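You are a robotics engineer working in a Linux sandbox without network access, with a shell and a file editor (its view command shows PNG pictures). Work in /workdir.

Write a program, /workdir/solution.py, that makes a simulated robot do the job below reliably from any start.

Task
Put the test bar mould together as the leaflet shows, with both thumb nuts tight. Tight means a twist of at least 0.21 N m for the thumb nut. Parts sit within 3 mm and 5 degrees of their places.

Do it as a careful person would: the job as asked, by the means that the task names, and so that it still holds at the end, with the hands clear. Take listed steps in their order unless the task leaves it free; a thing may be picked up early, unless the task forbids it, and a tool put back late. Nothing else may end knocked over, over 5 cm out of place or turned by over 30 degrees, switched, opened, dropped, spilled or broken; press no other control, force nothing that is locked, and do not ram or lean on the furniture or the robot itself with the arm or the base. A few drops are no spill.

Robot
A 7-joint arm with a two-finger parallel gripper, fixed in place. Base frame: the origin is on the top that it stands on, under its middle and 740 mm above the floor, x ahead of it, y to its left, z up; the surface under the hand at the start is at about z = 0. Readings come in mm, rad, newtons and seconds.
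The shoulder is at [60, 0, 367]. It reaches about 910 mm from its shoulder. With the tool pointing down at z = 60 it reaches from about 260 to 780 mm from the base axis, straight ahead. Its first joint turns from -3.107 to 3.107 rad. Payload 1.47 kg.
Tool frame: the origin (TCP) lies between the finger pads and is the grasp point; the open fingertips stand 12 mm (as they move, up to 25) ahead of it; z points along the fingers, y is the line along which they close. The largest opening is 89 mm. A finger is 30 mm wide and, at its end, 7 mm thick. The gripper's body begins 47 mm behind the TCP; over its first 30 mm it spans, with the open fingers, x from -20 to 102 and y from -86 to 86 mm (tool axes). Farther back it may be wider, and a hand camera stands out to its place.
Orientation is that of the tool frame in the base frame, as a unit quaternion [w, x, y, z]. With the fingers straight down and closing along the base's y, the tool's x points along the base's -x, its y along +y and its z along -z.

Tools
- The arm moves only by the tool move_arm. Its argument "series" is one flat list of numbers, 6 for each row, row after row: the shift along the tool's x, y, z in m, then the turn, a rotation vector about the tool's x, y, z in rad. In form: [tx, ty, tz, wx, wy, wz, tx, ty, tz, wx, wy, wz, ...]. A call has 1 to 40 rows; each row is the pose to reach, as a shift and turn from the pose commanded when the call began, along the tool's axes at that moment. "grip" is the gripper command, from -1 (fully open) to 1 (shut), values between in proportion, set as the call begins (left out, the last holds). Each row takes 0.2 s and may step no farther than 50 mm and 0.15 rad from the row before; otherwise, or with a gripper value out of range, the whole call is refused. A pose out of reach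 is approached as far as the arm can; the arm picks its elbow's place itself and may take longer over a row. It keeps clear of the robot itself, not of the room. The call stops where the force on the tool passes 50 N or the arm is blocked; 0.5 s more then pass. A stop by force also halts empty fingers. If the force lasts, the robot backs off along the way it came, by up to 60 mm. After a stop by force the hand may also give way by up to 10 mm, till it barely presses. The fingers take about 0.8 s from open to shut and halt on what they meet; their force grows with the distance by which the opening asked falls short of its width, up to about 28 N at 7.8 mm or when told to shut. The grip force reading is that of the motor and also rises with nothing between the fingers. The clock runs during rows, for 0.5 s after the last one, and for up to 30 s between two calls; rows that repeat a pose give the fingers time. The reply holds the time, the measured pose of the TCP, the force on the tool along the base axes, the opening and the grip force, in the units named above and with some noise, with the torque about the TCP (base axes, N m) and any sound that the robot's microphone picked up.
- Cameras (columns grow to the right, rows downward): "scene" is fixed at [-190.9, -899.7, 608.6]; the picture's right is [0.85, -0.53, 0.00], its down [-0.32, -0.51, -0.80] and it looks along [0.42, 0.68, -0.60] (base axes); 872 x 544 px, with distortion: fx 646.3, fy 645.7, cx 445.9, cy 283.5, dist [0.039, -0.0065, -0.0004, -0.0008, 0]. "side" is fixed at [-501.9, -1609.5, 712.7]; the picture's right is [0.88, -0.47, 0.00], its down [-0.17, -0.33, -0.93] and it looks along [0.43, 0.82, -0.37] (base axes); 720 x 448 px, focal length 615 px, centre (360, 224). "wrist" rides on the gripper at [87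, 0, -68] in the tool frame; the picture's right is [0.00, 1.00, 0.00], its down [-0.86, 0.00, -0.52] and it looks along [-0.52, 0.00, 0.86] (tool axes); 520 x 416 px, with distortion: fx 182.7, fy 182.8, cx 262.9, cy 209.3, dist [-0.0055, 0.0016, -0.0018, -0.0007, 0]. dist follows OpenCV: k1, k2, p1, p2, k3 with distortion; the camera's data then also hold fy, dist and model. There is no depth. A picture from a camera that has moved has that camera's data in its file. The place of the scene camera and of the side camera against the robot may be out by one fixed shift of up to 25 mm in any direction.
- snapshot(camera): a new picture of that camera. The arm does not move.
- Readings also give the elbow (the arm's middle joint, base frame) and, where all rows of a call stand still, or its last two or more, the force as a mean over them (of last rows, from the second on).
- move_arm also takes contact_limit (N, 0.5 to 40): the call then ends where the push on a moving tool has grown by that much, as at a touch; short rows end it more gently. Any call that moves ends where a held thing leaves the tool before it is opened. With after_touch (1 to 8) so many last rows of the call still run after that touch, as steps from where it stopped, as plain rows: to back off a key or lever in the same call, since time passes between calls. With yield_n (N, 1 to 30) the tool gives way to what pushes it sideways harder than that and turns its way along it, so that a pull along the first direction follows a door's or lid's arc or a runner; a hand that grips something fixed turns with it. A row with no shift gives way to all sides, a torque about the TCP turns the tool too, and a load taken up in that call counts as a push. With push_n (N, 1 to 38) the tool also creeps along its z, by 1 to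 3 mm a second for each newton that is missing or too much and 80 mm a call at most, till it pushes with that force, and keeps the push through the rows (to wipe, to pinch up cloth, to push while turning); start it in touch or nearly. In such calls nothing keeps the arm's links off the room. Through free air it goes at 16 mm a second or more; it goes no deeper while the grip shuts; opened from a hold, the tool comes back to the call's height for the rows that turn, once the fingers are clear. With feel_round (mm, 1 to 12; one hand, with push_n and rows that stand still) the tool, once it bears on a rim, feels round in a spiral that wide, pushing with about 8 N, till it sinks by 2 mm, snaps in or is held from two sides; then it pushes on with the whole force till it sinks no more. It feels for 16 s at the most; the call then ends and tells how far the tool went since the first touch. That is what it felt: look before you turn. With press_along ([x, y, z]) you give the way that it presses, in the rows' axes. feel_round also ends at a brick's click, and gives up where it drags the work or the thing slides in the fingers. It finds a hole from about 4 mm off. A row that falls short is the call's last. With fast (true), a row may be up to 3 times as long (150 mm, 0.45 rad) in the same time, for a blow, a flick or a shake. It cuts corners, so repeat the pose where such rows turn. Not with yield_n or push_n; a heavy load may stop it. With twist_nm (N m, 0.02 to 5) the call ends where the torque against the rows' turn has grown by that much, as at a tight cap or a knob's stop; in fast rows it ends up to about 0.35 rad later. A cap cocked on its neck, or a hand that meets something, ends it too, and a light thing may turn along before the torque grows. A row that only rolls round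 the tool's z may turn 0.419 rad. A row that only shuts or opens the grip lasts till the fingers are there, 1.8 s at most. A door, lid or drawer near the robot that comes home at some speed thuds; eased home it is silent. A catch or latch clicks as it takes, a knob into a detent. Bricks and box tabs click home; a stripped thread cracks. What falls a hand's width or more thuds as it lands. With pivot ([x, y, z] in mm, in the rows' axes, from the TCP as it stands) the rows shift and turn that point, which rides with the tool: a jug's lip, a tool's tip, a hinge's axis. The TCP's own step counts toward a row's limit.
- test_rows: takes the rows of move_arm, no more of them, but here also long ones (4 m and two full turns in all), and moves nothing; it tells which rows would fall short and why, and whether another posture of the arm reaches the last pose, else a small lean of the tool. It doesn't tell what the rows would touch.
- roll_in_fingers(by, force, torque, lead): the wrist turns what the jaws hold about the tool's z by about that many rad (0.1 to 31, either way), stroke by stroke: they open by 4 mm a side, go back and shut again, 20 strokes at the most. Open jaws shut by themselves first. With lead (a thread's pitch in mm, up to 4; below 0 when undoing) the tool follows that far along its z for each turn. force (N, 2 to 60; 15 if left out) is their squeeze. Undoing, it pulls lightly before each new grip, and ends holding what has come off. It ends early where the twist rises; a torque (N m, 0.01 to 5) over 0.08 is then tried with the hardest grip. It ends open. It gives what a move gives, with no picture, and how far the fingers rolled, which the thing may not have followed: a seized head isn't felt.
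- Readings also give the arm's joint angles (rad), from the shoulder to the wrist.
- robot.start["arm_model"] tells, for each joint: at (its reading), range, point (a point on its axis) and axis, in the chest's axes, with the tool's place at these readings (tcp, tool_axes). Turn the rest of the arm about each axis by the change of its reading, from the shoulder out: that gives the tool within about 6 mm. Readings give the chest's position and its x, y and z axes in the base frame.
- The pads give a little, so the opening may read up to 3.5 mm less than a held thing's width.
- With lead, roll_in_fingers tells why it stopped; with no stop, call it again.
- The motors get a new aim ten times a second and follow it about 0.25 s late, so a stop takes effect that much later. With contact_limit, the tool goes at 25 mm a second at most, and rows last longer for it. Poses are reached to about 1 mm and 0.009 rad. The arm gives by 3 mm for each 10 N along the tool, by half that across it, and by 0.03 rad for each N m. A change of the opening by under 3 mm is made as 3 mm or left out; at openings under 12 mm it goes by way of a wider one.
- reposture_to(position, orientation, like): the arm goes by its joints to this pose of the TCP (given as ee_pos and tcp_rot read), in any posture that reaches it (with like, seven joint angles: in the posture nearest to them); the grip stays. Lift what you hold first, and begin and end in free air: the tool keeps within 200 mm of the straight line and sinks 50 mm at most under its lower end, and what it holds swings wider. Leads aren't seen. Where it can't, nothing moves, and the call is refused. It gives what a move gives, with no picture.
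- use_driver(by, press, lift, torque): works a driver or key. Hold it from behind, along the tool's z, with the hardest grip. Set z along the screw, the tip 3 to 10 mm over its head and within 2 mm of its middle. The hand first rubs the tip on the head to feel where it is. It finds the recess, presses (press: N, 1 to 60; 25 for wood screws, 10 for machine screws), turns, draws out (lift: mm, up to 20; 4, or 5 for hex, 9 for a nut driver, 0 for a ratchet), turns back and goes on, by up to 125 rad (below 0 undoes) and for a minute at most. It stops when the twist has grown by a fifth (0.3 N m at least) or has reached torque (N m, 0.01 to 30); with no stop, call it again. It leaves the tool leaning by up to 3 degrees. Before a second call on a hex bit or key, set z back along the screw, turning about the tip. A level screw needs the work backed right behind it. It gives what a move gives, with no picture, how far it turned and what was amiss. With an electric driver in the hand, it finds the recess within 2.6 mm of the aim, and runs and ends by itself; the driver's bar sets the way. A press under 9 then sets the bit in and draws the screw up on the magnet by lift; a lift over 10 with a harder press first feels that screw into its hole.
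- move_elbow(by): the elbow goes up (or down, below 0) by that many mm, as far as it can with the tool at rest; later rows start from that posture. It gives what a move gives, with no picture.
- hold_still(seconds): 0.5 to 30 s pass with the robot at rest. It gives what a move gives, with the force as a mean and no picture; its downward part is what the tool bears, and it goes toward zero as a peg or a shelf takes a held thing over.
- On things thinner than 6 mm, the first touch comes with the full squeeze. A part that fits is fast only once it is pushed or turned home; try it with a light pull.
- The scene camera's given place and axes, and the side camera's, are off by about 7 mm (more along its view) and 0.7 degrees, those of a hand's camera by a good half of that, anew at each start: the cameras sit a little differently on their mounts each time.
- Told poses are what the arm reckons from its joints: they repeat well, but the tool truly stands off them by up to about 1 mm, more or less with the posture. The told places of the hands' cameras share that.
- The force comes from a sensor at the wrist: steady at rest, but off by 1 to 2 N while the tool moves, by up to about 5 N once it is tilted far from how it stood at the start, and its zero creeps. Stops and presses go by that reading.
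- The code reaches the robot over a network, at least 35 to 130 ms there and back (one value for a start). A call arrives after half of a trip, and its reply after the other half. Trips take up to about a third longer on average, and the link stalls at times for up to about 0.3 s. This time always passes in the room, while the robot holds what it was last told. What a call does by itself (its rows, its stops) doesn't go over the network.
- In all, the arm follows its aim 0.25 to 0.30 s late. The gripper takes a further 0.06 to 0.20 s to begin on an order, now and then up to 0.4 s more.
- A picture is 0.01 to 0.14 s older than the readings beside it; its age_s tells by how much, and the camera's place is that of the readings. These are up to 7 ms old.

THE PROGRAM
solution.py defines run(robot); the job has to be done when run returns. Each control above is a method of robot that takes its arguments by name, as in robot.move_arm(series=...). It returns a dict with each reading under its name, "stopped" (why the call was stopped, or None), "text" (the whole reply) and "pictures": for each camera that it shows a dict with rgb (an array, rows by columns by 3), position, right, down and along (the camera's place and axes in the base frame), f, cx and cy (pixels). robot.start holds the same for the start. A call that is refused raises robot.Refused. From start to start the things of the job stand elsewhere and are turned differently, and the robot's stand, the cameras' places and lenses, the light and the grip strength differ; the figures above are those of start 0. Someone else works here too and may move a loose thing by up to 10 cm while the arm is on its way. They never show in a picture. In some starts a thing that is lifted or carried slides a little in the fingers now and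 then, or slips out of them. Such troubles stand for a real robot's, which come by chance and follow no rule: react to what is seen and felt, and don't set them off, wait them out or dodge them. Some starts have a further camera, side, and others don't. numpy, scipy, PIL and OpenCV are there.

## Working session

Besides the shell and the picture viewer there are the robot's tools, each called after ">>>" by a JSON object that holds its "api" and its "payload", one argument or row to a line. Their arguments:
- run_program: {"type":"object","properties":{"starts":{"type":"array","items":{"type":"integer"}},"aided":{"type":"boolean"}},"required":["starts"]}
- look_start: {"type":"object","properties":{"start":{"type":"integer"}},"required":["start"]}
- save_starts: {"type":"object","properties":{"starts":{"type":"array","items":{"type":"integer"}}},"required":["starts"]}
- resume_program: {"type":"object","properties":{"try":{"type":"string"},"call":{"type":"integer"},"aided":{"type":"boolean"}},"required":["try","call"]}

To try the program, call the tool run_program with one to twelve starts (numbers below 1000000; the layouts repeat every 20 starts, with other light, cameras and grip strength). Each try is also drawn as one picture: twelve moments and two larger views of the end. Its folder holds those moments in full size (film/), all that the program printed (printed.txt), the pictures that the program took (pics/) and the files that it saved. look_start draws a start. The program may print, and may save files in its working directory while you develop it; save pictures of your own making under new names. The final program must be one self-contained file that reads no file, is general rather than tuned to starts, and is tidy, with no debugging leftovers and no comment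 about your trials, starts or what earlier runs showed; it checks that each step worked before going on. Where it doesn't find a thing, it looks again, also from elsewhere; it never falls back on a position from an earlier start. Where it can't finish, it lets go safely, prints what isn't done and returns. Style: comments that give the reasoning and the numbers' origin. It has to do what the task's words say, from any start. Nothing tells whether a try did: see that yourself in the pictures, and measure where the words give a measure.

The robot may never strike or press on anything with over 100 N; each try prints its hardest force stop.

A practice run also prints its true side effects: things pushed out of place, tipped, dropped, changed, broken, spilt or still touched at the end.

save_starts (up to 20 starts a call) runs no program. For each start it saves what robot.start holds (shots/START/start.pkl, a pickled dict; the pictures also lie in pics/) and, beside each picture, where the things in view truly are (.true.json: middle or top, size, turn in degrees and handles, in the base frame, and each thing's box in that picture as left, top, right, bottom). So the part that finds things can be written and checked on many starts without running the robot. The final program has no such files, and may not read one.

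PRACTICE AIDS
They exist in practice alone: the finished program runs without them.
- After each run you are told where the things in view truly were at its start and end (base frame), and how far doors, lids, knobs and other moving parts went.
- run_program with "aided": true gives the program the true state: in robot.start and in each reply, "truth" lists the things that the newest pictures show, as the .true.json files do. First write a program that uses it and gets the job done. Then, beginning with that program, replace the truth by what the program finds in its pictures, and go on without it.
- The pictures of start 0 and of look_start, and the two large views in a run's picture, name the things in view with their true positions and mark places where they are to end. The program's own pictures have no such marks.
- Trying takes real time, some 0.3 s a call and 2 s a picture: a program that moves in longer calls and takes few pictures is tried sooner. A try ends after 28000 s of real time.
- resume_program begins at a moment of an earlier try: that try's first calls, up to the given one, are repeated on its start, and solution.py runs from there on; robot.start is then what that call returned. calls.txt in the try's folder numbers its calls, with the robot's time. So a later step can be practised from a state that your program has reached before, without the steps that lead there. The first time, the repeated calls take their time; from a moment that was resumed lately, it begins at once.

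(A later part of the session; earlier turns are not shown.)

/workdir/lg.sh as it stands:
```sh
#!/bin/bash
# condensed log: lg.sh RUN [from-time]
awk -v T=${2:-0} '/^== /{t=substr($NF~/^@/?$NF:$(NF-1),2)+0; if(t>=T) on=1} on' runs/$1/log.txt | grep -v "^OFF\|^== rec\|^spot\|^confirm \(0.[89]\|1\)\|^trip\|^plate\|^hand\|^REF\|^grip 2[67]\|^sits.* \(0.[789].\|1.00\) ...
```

```bash
cd /workdir; for s in 29 35; do echo "--- $s"; ./lg.sh 034_start$s 330 | grep -v "^grip 6\|^end " | uniq | head -42; done
```

```text
--- 29
== inspect @349.9 
== stop block @365.5 
plan 0.9 stop block (354.1,-477.6,-0.0|-69.8) [1.62 0 -55.96|0 -0.150 0] (40.0,-39.0,18.0|0.0) 0
grip 18.3 [ 0.2 -0.2  0.8] [0.92 -0.23 -0.63|-0 0 -0.008]
inject stop block [0 0] [ 244. -208.   98.] in plate [58.  3.]
TA: the part has left the fingers
== setback @395.9 
! dropped stop block [ 245. -208.   98.]
recognise stop block [ 245. -208.] 3 []
  true [([221, -194, 47], -90, 66)] found []
recognise stop block [ 241. -150.] 3 []
  true [([221, -194, 47], -90, 66)] found []
recognise stop block [241. 200.] 3 []
  true [([221, -194, 47], -90, 66)] found []
recognise stop block [ 241. -500.] 3 []
  true [([221, -194, 47], -90, 66)] found []
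plan 1.0 stop block (182.1,-477.0,-0.0|-79.6) [1.62 0 -55.96|0 -0.150 0] (40.0,-39.0,18.0|0.0) 0
grip 18.3 [ 0.1 -0.2  0.5] [0.72 -0.27 0.16|0.001 0 0.007]
SHORT [-1.58 -0.13  0.64  2.92  0.39  0.49  0.27] joints allow a turn about the tool's z of: [2.967, -3.316]
chest position: [-0.1, 0.0, 367.0]
chest axes: [[1.0, 0.0, 02], [0.0, 1.0, -02], [-
TA: the arm fell short of a pose
== setback @510.4 
SHORT [-1.54 -0.58  0.57  2.85  0.45  1.    0.21] 
joints allow a turn about the tool's z of: [3.316, -4.538]
chest position: [0.0, 0.0, 367.0]
chest axes: [[1.0, 0.0, 0.0], [0.0, 1.0, 0.0], [0.0, 0.0
TA: the arm fell short of a pose
== setback @512.6 
SHORT [-0.29 -0.15 -0.76  2.94 -0.04  0.45  0.57] 
joints allow a turn about the tool's z of: [2.618, -4.363]
chest position: [-0.1, 0.1, 367.0]
chest axes: [[1.0, 0.0, 02], [0.0, 1.0, -02], [
TA: the arm fell short of a pose
== setback @521.6 
SHORT [-0.48 -0.61 -0.57  2.87 -0.28  0.95  0.8 ] 
joints allow a turn about the tool's z of: [3.316, -4.538]
chest position: [0.0, 0.0, 367.0]
chest axes: [[1.0, 0.0, 0.0], [0.0, 1.0, 0.0], [0.0, 0.0
TA: the arm fell short of a pose
== setback @523.8 
recognise stop block [ 245. -208.] 3 []
--- 35
  true [([150, -375, 11], -135, 180), ([355, -370, 10], -58, 0)] found [ 149. -376.   11.]
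plan 2.1 divider (381.6,-354.1,11.5|-57.7) [-5.18 0 -36.64|0 -0.150 0] (0.0,-26.0,18.0|0.0) 0
grip 5.9 [0.4 0.  0.2] [0.05 -0.49 1.57|0.001 -0.001 0.001]
== divider @413.5 
plan 2.3 divider (300.4,-405.7,11.5|-57.6) [-5.98 0 -41.64|0 -0.150 0] (0.0,0.0,18.0|0.0) 0
grip 5.9 [ 0.5 -0.1  0.2] [-0.59 -0.05 1.04|-0.003 0.001 -0.001]
== divider @450.6 
plan 2.0 divider (148.9,-375.7,0.0|-135.3) [-21.00 0 -34.67|0 0 0] (0.0,26.0,18.0|180.0) 0
grip 5.9 [ 0.3 -0.1  0.1] [-0.50 -0.21 -0.37|0.002 -0.002 0.005]
== divider @491.2 
plan 1.3 divider (408.7,-336.9,11.5|-57.5) [0 0 -34.67|0 0 0] (0.0,52.0,18.0|180.0) 0
grip 5.9 [0.3 0.  0.1] [-0.45 0.25 0.54|0.001 0 0]
== inspect @527.1 
== stop block @537.6 
plan 0.8 stop block (230.3,-531.3,-0.0|-95.8) [1.62 0 -55.96|0 -0.150 0] (40.0,-39.0,18.0|0.0) 0
grip 18.5 [0.5 0.3 0.5] [0.55 0.08 -0.33|-0.004 -0 -0.019]
down -1.0 in short -1.0 [0.2 1.  0.7] [-1.26 -0.41 -0.98|-0.001 0.010 0] True
== stop block @573.6 
plan 1.8 stop block (156.9,-506.3,-0.0|-116.4) [2.06 0 -57.32|0 -0.300 0] (15.0,-13.0,18.0|0.0) 0
grip 18.5 [ 0.9 -0.1  0.4] [0.48 0.33 0.19|0 -0.001 -0.005]
inject stop block [0 0] [ 221. -419.   98.] in plate [268. -18.]
! slip? move_arm 587.1 [ 220. -421.  156.] [ 220. -421.  156.] 32.3 ['heard: thud']
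TA: the part has left the fingers
== setback @589.1 
! dropped stop block [ 221. -419.   98.]
recognise stop block [ 221. -419.] 3 [('28', 'p block', '0.99', '[224.10 -397.82 -0.61|0 -0 -0.150]'), ('11', 'p block', '0.81', '[223.74 -391.37 2.05|0.193 0.022 -0.145]')]
  true [([225, -397, 19], -99, 0)] found [ 224. -398.   19.]
plan 1.8 stop block (224.1,-397.8,0.0|-98.6) [2.06 0 -57.32|0 -0.300 0] (15.0,-13.0,18.0|0.0) 0
grip 18.5 [0.9 0.  0.8] [0.63 0.04 -0.06|0.004 -0 0]
down -0.2 in short -0.2 [0.7 1.  1. ] [-0.50 0.39 -0.18|0.002 -0.002 0.001] True
== stop block @645.7 
plan 2.0 stop block (200.7,-471.7,-0.0|68.8) [-2.06 0 -57.32|0 0.300 0] (-10.0,13.0,18.0|180.0) 0
grip 18.5 [ 0.8 -0.4  0.6] [0.25 -0.11 0.32|-0.004 -0.001 0.010]
inject stop block [0.39 0.41] [ 244. -356.   94.] in plate [205.   5.]
TA: the part has left the fingers
== setback @669.0 
! dropped stop block [ 260. -379.   95.]
recognise stop block [ 260. -379.] 3 [('50', 'p block', '0.88', '[258.11 -313.11 1.91|0 0 -1.837]')]
  true [([258, -313, 9], 110, 90)] found [ 258. -313.    9.]
plan 4.1 lying stop block (258.1,-313.1,0.0|-105.2) [-6.88 0 -39.04|-0.701 -0 -3.062] (268.4,-82.2,19.0|-51.6) 0
grip 18.5 [-0.3 -0.1  0.3] [-2.05 0.21 2.85|-0.007 0.002 -0.007]
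TA: no place was found to put the lying stop block down
```

```bash
cd /workdir && wc -l src/*.py && cat build.sh && cat src/g_job.py
```

```text
   175 src/a_geom.py
   401 src/b_robot.py
   212 src/c_parts.py
   324 src/d_see.py
   370 src/e_scene.py
   190 src/f_plan.py
   419 src/g_job.py
  2091 total
#!/bin/bash
# usage: build.sh [-r TRY TIME] [extra dev files]   development build
R=""; if [ "$1" == "-r" ]; then R=$2; T=$3; shift 3; fi
cat src/[a-y]_*.py dev_run.py > solution.py
if [ -n "$R" ]; then python3 - "$R" "$T" >> solution.py <<'P'
import sys,base64,pickle,glob,numpy as np
r=glob.glob('runs/%s*'%sys.argv[1])[0]
print('STATE = %r'%base64.b64encode(open('%s/state_%s.pkl'%(r,sys.argv[2]),'rb').read()))
print('RANGE = %r'%np.array(pickle.load(open('shots/0/start.pkl','rb'))['arm_model']['range']).tolist())
print(r,[l.strip() for l in open(r+'/calls.txt') if abs(float(l.split()[1])-float(sys.argv[2]))<0.11],file=sys.stderr)
P
fi
[ $# -gt 0 ] && cat "$@" >> solution.py; python3 -m py_compile solution.py && wc -l solution.py

# ------------------------------------------------------------------- the job

# How far a held part may seem off in its own axes: the camera's place is good to
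# about 1 mm, and the part can slide and swing between the pads.
IN_HAND = (1, 1.5, 1, 0.002, 0.015, 0.003)
# Larger slides (down) and swings (about the line between the pads) to search from.
SLIDES = list(itertools.product((0, 3, 6, 9), (0, -0.1, 0.1, -0.2, 0.2)))
# The height at which each kind first meets the mould on its way down.
ENTRY = {BAR: STUD_TOP, STRAP: STUD_TOP, NUT: STUD_TOP - 1.5, DIVIDER: PLATE_TOP + BAR_HEIGHT,
         BLOCK: PLATE_TOP + BAR_HEIGHT}
# Chamfers catch an error of about a millimetre. If a part does not go in, it is
# tried again and turned a little; on a second visit, moved that much to each side.
NUDGES = ([pose(), pose(), pose(yaw=0.015), pose(yaw=-0.015)],
          [pose(), pose(1.3), pose(-1.3), pose(0, 1.3), pose(0, -1.3)])
# Forces in N: the least that the sensor tells in a move, a sure touch, and a push
# that beats the friction on a pin.
LIGHT_TOUCH, TOUCH, PUSH = 3.5, 5.0, 13.0
# Twists in N m. The task asks for 0.21; a third more covers the sensor's error.
TIGHT, TWIST_STOP = 0.28, 0.32
RUN_DOWN = 2 * PI * THREAD_LENGTH / THREAD_PITCH


class Job:
    def __init__(self, robot):
        self.arm = Arm(robot)
        self.robot = robot  #dev
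        self.scene = Scene(robot, self.arm)
        self.planner = Planner(self.arm, self.scene)
        # The held part and its plan, and the tool's pose in its frame: as it was
        # grasped, and as last seen.
        self.held = self.plan = self.grasp = self.hold = None
        self.attempts, self.rolled = 0, 0.0

    def note_hold(self, part, hold=None):
        self.held, self.hold = part, hold
        self.arm.load, self.arm.width = (inverse(hold) @ part.shape.solids, part.shape.width) if part else (boxes(), 0)

    def over(self, tool, height=None):
        """A tool pose, raised till all that the hand carries is at a height."""
        short = (height or self.scene.headroom()) - lowest(tool @ self.arm.carried())
        return shifted(tool, z=max(0, short))

    def travel(self, *line):
        """Go to the carrying height over the first of some tool poses, ready to go through them."""
        try:
            self.arm.travel(self.scene.obstacles(), self.over(backed_off(line[0])), *line)
        except Setback:
            if not self.arm.has_lost_load():
                self.planner.shunned.append(line[0])
            raise

    def rise(self):
        """Up to the carrying height, by way of a side step if the slab is above."""
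        low = backed_off(self.arm.aim)
        top = self.over(low)
        for reach, way in itertools.product((0, 25, 50, 90), np.arange(8) * PI / 4):
            x, y = reach * math.cos(way), reach * math.sin(way)
            corners = [low, shifted(low, x, y), shifted(top, x, y)]
            if all(clearance(tool @ self.arm.load, SLAB) > 4 for tool in steps_through(corners, 15, 1)):
                self.arm.move(*(corners if reach else [low, top]), step=15)
                return

    def lower(self, target, force):
        """Down to a little under a tool pose, till the push has grown by a force;
        gives how far short of the pose that was."""
        self.arm.move(shifted(target, z=-1.5), step=2, contact_limit=force)
        return self.arm.tool[2, 3] - target[2, 3]

    # ---- taking and putting down

    def approach(self, part, hold):
        """Go over a loose part, look at it, and come down to a tool pose in its frame."""
        planned = part.at @ hold
        self.travel(planned)
        view = self.scene.look()
        self.scene.confirm(view, part)
        if distance(planned, part.at @ hold) > 5:
            raise Setback("the %s lies differently than planned for" % part.shape.name)
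        target = view.to_arm @ part.at @ hold
        entry = backed_off(target)
        self.arm.move(self.over(entry), self.over(entry, max(50, highest(part.solids) + 10)), step=15)
        # A fingertip may come to rest on what the part lies on.
        if not self.arm.move(entry, target, step=5, contact_limit=6) and self.arm.tool[2, 3] > target[2, 3] + 2.5:
            print(self.arm.stopped)  #dev
            self.planner.shunned.append(planned)
            self.scene.lose(part)
            raise Setback("the fingers did not get to the %s" % part.shape.name)

    def take(self, plan):
        """Pick a part up. It is looked at from above and again between the open
        fingers, since someone may move it while the hand is on its way."""
        arm, scene, (part, start, hold, _) = self.arm, self.scene, plan
        shape, part.at = part.shape, start
        self.approach(part, hold)
        view, start = scene.look(), part.at
        scene.confirm(view, part, AS_SEEN)
        held_at = inverse(part.at) @ view.tool
        part.at = shifted(start, *(part.at - start)[:2, 3])
        if np.abs(held_at[:2, 3] - hold[:2, 3]).max() > 3.5:
            raise Setback("the %s has shifted" % shape.name)
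        arm.grip(0)
        print('grip %.1f' % arm.opening, arm.force, six(inverse(hold) @ held_at))  #dev
        if abs(arm.opening - shape.width) > PAD_GIVE:
            arm.grip(shape.opening)
            scene.lose(part)
            raise Setback("the fingers missed the %s" % shape.name)
        # Closing centres the part and squares it to the pads.
        self.plan, self.attempts = plan, 0
        self.grasp = shifted(hold, *(held_at - hold)[:3, 3] * [1, 0, 1])
        self.note_hold(part, self.grasp)
        scene.loose.remove(part)
        self.rise()

    def look_in_hand(self):
        """A picture that tells the held part's place between the fingers."""
        part, view = self.held, self.scene.look(past_load=False)
        starts = [shifted(view.tool @ tilted(swing) @ inverse(self.grasp), z=-slide)
                  for slide, swing in SLIDES]
        refit(part, [view], IN_HAND, boxes(), starts, 0.88)
        print('hand', six(self.grasp @ inverse(view.tool) @ part.at), '%.2f %d' % match(part, [view], boxes()), end=' ')  #dev
        self.note_hold(part, inverse(part.at) @ view.tool)
        if distance(self.grasp, self.hold) > 2.5:
            self.grasp = self.hold
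        view.mask(part.solids)
        return view

    def release(self, at):
        """Let go of the held part, which is now at a pose, and give it."""
        part = self.held
        self.arm.grip(part.shape.opening)
        self.note_hold(None)
        part.at = at
        self.scene.loose.append(part)
        self.rise()
        return part

    def set_down(self, places):
        """Put the held part at the easiest of some places in the plate's frame."""
        scene, part = self.scene, self.held
        for _, place in self.planner.best_places(part.shape, places, scene.plate.at, self.hold, scene.around()):
            at = scene.plate.at @ place
            self.travel(at @ self.hold)
            self.arm.move(shifted(at @ self.hold, z=25), step=15)
            # It may have slid down in the fingers by some mm.
            if self.lower(shifted(at @ self.hold, z=-2), LIGHT_TOUCH) < 14:
                self.release(at)
                if at[2, 2] < 0.5:
                    # It has been turned over, and a new look has to tell how it stands now.
                    part.shape, part.at = part.shape.onto, at @ part.shape.turn
                    scene.lose(part)
                return
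            self.rise()
        raise Setback("no place was found to put the %s down" % part.shape.name)

    def put_aside(self):
        part = self.held
        turnings = (False, True) if isinstance(part.shape, Tipped) else (False,)
        self.set_down([place for turning in turnings for place in self.planner.spare_places(part, turning)])

    def drag(self, part):
        """Draw a flat part to a better place, with a fingertip on its top."""
        arm = self.arm
        arm.grip(0)
        hold, shift = self.planner.drag(part)
        print('drag', show(part.at), six(hold), shift.round())  #dev
        self.approach(part, shifted(hold, z=4))
        self.lower(shifted(arm.aim, z=-7), TOUCH)
        # The arm gives about 2 mm under the 9 N or so that hold the part.
        pressing = shifted(arm.aim, z=-2.5)
        arm.move(pressing, shifted(pressing, *shift), step=8)
        print('drawn', show(arm.tool), arm.force, arm.stopped)  #dev
        self.rise()
        part.at = shifted(part.at, *shift)
        self.scene.lose(part)

    def fetch(self, shape, goals):
        """Take a part so that it can go to one of the goals. One that has fallen over
        is first turned upright, and one that lies badly moved to a better place."""
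        scene, planner = self.scene, self.planner
        for _ in range(8):
            scene.search(shape)
            # One that has fallen comes first: it may be in the way of the others.
            fallen = [part for part in scene.lying(shape) if part.shape is not shape or part.at[2, 3] > PLATE_TOP - 3]
            parts = fallen[:1] or scene.lying(shape)
            if not parts:
                raise Setback("no %s was found" % shape.name)
            self.arm.grip(parts[0].shape.opening)
            upright = parts[0].shape is shape
            plan = planner.choose(parts, goals if upright else planner.spare_places(parts[0], True), not upright)
            if plan and upright:
                self.take(plan)
                return
            plan = plan or planner.choose(parts, planner.spare_places(parts[0]))
            if plan:
                self.take(plan)
                self.set_down([(0, plan.goal)])
            else:
                self.drag(min(parts, key=lambda part: np.linalg.norm(part.at[:3, 3] - SHOULDER)))
        raise Setback("no way was found to take the %s" % shape.name)

    # ---- putting in

    def measure(self, views):
        """Add a picture to those of this visit to the mould, and give the mould's
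        pose as the arm would reach it."""
        views.append(self.look_in_hand())
        return views[-1].to_arm @ self.scene.mould_in([views[0], views[-1]][:len(views)])

    def insert(self, goal):
        """Lower the held part to a pose in the plate's frame, at or over its seat. The
        first look is from over the plate's middle, where edges show on both sides,
        and a little farther from the robot, where the arm has more room."""
        arm, shape, views = self.arm, self.held.shape, []
        aside = self.scene.plate.at @ shifted(goal, x=-goal[0, 3]) @ self.hold
        outward = aside[:2, 3] - SHOULDER[:2]
        arm.travel(self.scene.obstacles(), self.over(shifted(aside, *(25 * outward / np.linalg.norm(outward)))))
        plate, depth = self.measure(views), ENTRY[shape] - goal[2, 3]
        self.travel(plate @ goal @ self.hold)
        for index, nudge in enumerate(NUDGES[self.attempts > 1]):
            arm.move(plate @ pose(z=depth + 5) @ goal @ self.hold, step=10)
            plate = self.measure(views)
            lower = self.hook_in if shape is DIVIDER else self.slip_on
            short = lower(plate @ goal @ nudge, depth)
            print('in short %.1f' % short, arm.force, six(inverse(plate @ goal) @ arm.tool @ inverse(self.hold)), bool(arm.stopped))  #dev
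            # After a stop, the hand eases off by up to 2.5 mm. A part that keeps ending
            # a little higher may hang lower than it seems; the look afterwards will tell.
            if short < min(4 + 3 * index, depth / 2.4):
                return
            arm.move(shifted(arm.aim, z=depth + 5 - short), step=10)
        raise Setback("the %s did not go in" % shape.name)

    def slip_on(self, at, depth):
        """Lower a part with holes onto its pins; gives how far short of `at` it ends."""
        arm, target = self.arm, at @ self.hold
        arm.move(shifted(target, z=depth + 4))
        short = self.lower(target, TOUCH)
        print('down %.1f' % short, end=' ')  #dev
        # Feeling round is for a part on the rim: one on a pin would drag the plate.
        if short > depth - 2.5:
            arm.feel(3, PUSH - 3)
            target[:2, 3], short = arm.tool[:2, 3], arm.tool[2, 3] - target[2, 3]
            print('feel %.1f' % short, arm.stopped and arm.stopped[16:50], end=' ')  #dev
        return self.lower(target, PUSH) if 3.5 < short < depth - 2.5 else short

    def hook_in(self, at, depth):
        """Lower a divider into its slots. It has little play lengthwise and would swing
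        in the fingers if one end caught. So one end goes in first, well clear of its
        slot's back, and slides up to that; then the other end comes down."""
        arm, hand, others = self.arm, hand_boxes(DIVIDER.width), self.scene.solids()

        def dipped(end, along, up, share=1.0):
            # Tilted by 0.11 rad, the ends are 14 mm apart in height; the low one goes 7 mm in.
            corner = pose(end * DIVIDER.length / 2, 0, 7)
            tilt = corner @ tilted(0.11 * end * share) @ inverse(corner)
            return at @ pose(end * along, 0, depth - 7 + up) @ tilt @ self.hold

        ends = sorted((1, -1), key=lambda end: self.planner.effort(dipped(end, 0, 0), hand, others))
        end = next((end for end in ends if arm.can_move(dipped(end, -3, 11), dipped(end, -3, 0),
                                                        dipped(end, 2, 0), at @ self.hold)), None)
        if end is None:
            arm.shunned.append(arm.joints)
            raise Setback("the arm has no room to tilt the divider")
        arm.move(dipped(end, -3, 11), step=10)
        if not arm.move(dipped(end, -3, 0), step=1.5, contact_limit=3.5):
            caught = (arm.tool - dipped(end, -3, 0))[2, 3]
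            if caught > 3:
                print('low end caught', end=' ')  #dev
                return depth - 7 + caught
        # The sensor's noise can end a move early; the back is about 1 mm beyond the middle position.
        for _ in range(2):
            arm.move(dipped(end, 4.5, 0), step=0.5, contact_limit=3)
            # It stays 0.3 mm into the touch, so that the arm's slack can't take it away.
            along = end * at[:3, 0] @ (arm.tool - dipped(end, 0, 0))[:3, 3] + 0.3
            if along > -1:
                break
        print('end', end, 'along %.1f' % along, bool(arm.stopped), end=' ')  #dev
        arm.move(*[dipped(end, along, 0, share) for share in np.linspace(5 / 6, 0, 6)], contact_limit=4)
        print('level', bool(arm.stopped), end=' ')  #dev
        # With both ends in, it goes back to the middle of its play.
        return self.lower(at @ pose(end * (along - 1.3)) @ self.hold, TOUCH + 2)

    def fill(self, shape, seat):
        """Bring a part to its seat. A nut is let go where its thread begins, and a
        divider may be let go part way in if the slab leaves the hand no room."""
        scene = self.scene
        lifts = {NUT: [THREAD_LENGTH], DIVIDER: [0, 4, 8, 12, 15]}.get(shape, [0])
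        goals = shape.alike([(z / 3, pose(z=z) @ seat) for z in lifts])
        if self.held and self.attempts != 1:
            # It was on its way to a spare place, or has twice failed to go in with this hold.
            self.planner.shunned.append(scene.plate.at @ self.plan.goal @ self.plan.hold)
            self.attempts = 0
            self.put_aside()
        if not self.held:
            self.fetch(shape, goals)
        self.attempts += 1
        self.insert(self.plan.goal)
        rest = goals[0][1]
        part = self.release(scene.plate.at @ rest)
        if not scene.seated(part, rest, [scene.look()]):
            raise Setback("the %s does not sit in its place" % shape.name)
        scene.loose.remove(part)
        scene.place(shape, seat)

    def roll_nut(self, start, end, quick):
        """One stroke between two tool poses; gives the twist on the nut at its end."""
        arm = self.arm
        # Rows may roll fast only if they do nothing else, and a stop leaves the tool a little off the axis.
        on_axis = start @ pose(yaw=heading(inverse(start) @ arm.aim))
        if not np.allclose(on_axis, arm.aim):
            arm.move(on_axis)
        arm.move(start, turn=0.41)
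        zero = arm.torque[2]
        arm.grip(0)
        print('grip %.1f' % arm.opening, arm.force, '%.2f' % (arm.torque[2] - zero), end=' ')  #dev
        if abs(arm.opening - NUT.width) > PAD_GIVE:
            raise Setback("the fingers missed the nut")
        arm.move(end, turn=0.41 if quick else 0.08, twist_nm=TWIST_STOP / 2 if quick else TWIST_STOP)
        self.rolled += max(0.5, angle_between(start, arm.tool))
        print('roll %.1f' % self.rolled, show(arm.tool), arm.force, '%.2f' % (arm.torque[2] - zero), arm.stopped, end=' ')  #dev
        if arm.stopped:
            # A stop lets the arm's spring relax; this winds it up again.
            arm.move(arm.aim @ pose(yaw=0.03))
        print('%.2f' % (arm.torque[2] - zero))  #dev
        return arm.torque[2] - zero

    def tighten(self, seat):
        """Screw a nut down, stroke by stroke, till the wrist measures the twist.
        The strokes are plain rows, which keep the tool on the stud's axis."""
        arm, scene = self.arm, self.scene
        arm.grip(NUT.opening)
        line = self.planner.stroke(seat)
        self.travel(*line)
        view = scene.look()
        stud = view.to_arm @ scene.mould_in([view]) @ seat
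        start, end = (shifted(tool, *(stud - scene.plate.at @ seat)[:3, 3]) for tool in line)
        arm.move(self.over(start))
        if not arm.move(start, step=4, contact_limit=TOUCH):
            raise Setback("the fingers did not get round the nut")
        twisted = 0.0
        while twisted < TIGHT:
            if self.rolled > 2.2 * RUN_DOWN:
                raise Setback("the nut turns on and on")
            try:
                # A stop takes 0.3 s, so the pace is slow wherever the nut may be nearly down.
                twisted = self.roll_nut(start, end, self.rolled < RUN_DOWN - 6 and twisted < 0.1)
            finally:
                arm.grip(NUT.opening)
        self.rise()
        if not scene.seated(Part(NUT, scene.plate.at @ seat), seat, [scene.look()]):
            raise Setback("the nut is not down on its strap")

    # ---- the whole

    def recover(self):
        """Get the hand back into free air, and what is known up to date."""
        arm, part = self.arm, self.held
        if arm.has_lost_load():
            part.at = arm.tool @ inverse(self.hold)
            print('! dropped', part.shape.name, part.at[:3, 3].round())  #dev
            self.scene.lost.append(part)
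            self.note_hold(None)
        if lowest(arm.aim @ arm.carried()) < self.scene.headroom() - 5:
            self.rise()
        if self.scene.mould_in_doubt:
            self.scene.find_mould_again()

    def persist(self, step, *arguments):
        """Do a step, and again after each setback."""
        self.arm.shunned, self.planner.shunned, self.rolled = [], [], 0.0
        for attempt in range(12):
            try:
                if attempt:
                    self.recover()
                return step(*arguments)
            except (Setback, self.arm.robot.Refused) as trouble:
                print("Trying again:", trouble)
                dump(self, 'setback')  #dev
        raise Setback("it went wrong twelve times")

    def complete(self, shape, places):
        """Do one step of the leaflet, till a look from all sides finds it done."""
        for _ in range(4):
            for seat in self.scene.vacant(shape, places):
                dump(self, shape.name)  #dev
                self.persist(self.fill, shape, seat)
                if shape is NUT:
                    dump(self, 'tighten')  #dev
                    self.persist(self.tighten, seat)
            # A nut has been looked at once tight, and must not be pulled at.
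            if shape is not NUT:
                dump(self, 'inspect')  #dev
                self.persist(self.scene.inspect, shape)
            if not self.scene.vacant(shape, places):
                return
        raise Setback("one would not stay in its place")

    def let_go(self):
        """Leave things safe: a held part on the table, the hand open and clear."""
        for step in (self.recover, lambda: self.held and self.put_aside(), self.recover):
            with contextlib.suppress(Setback, self.arm.robot.Refused):
                step()


def run(robot):
    job, steps = Job(robot), seats()
    try:
        job.scene.survey()
        while steps:
            if any(kind is steps[min(1, len(steps) - 1)][0] for kind, _ in job.scene.placed) and len(steps) > 1 or not job.scene.vacant(*steps[0]) and TAG not in ('inspect', 'tighten'): steps.pop(0); continue  #dev
            if TAG == 'tighten': job.persist(job.tighten, job.scene.placed[-1][1])  #dev
            job.complete(*steps[0])
            steps.pop(0)
        print("Done.")
    except (Setback, robot.Refused) as trouble:
        job.let_go()
        print("Not done: the %s (%s)." % (", ".join(shape.name + "s" for shape, _ in steps), trouble))
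    except SystemExit:  #dev
        pass  #dev
```

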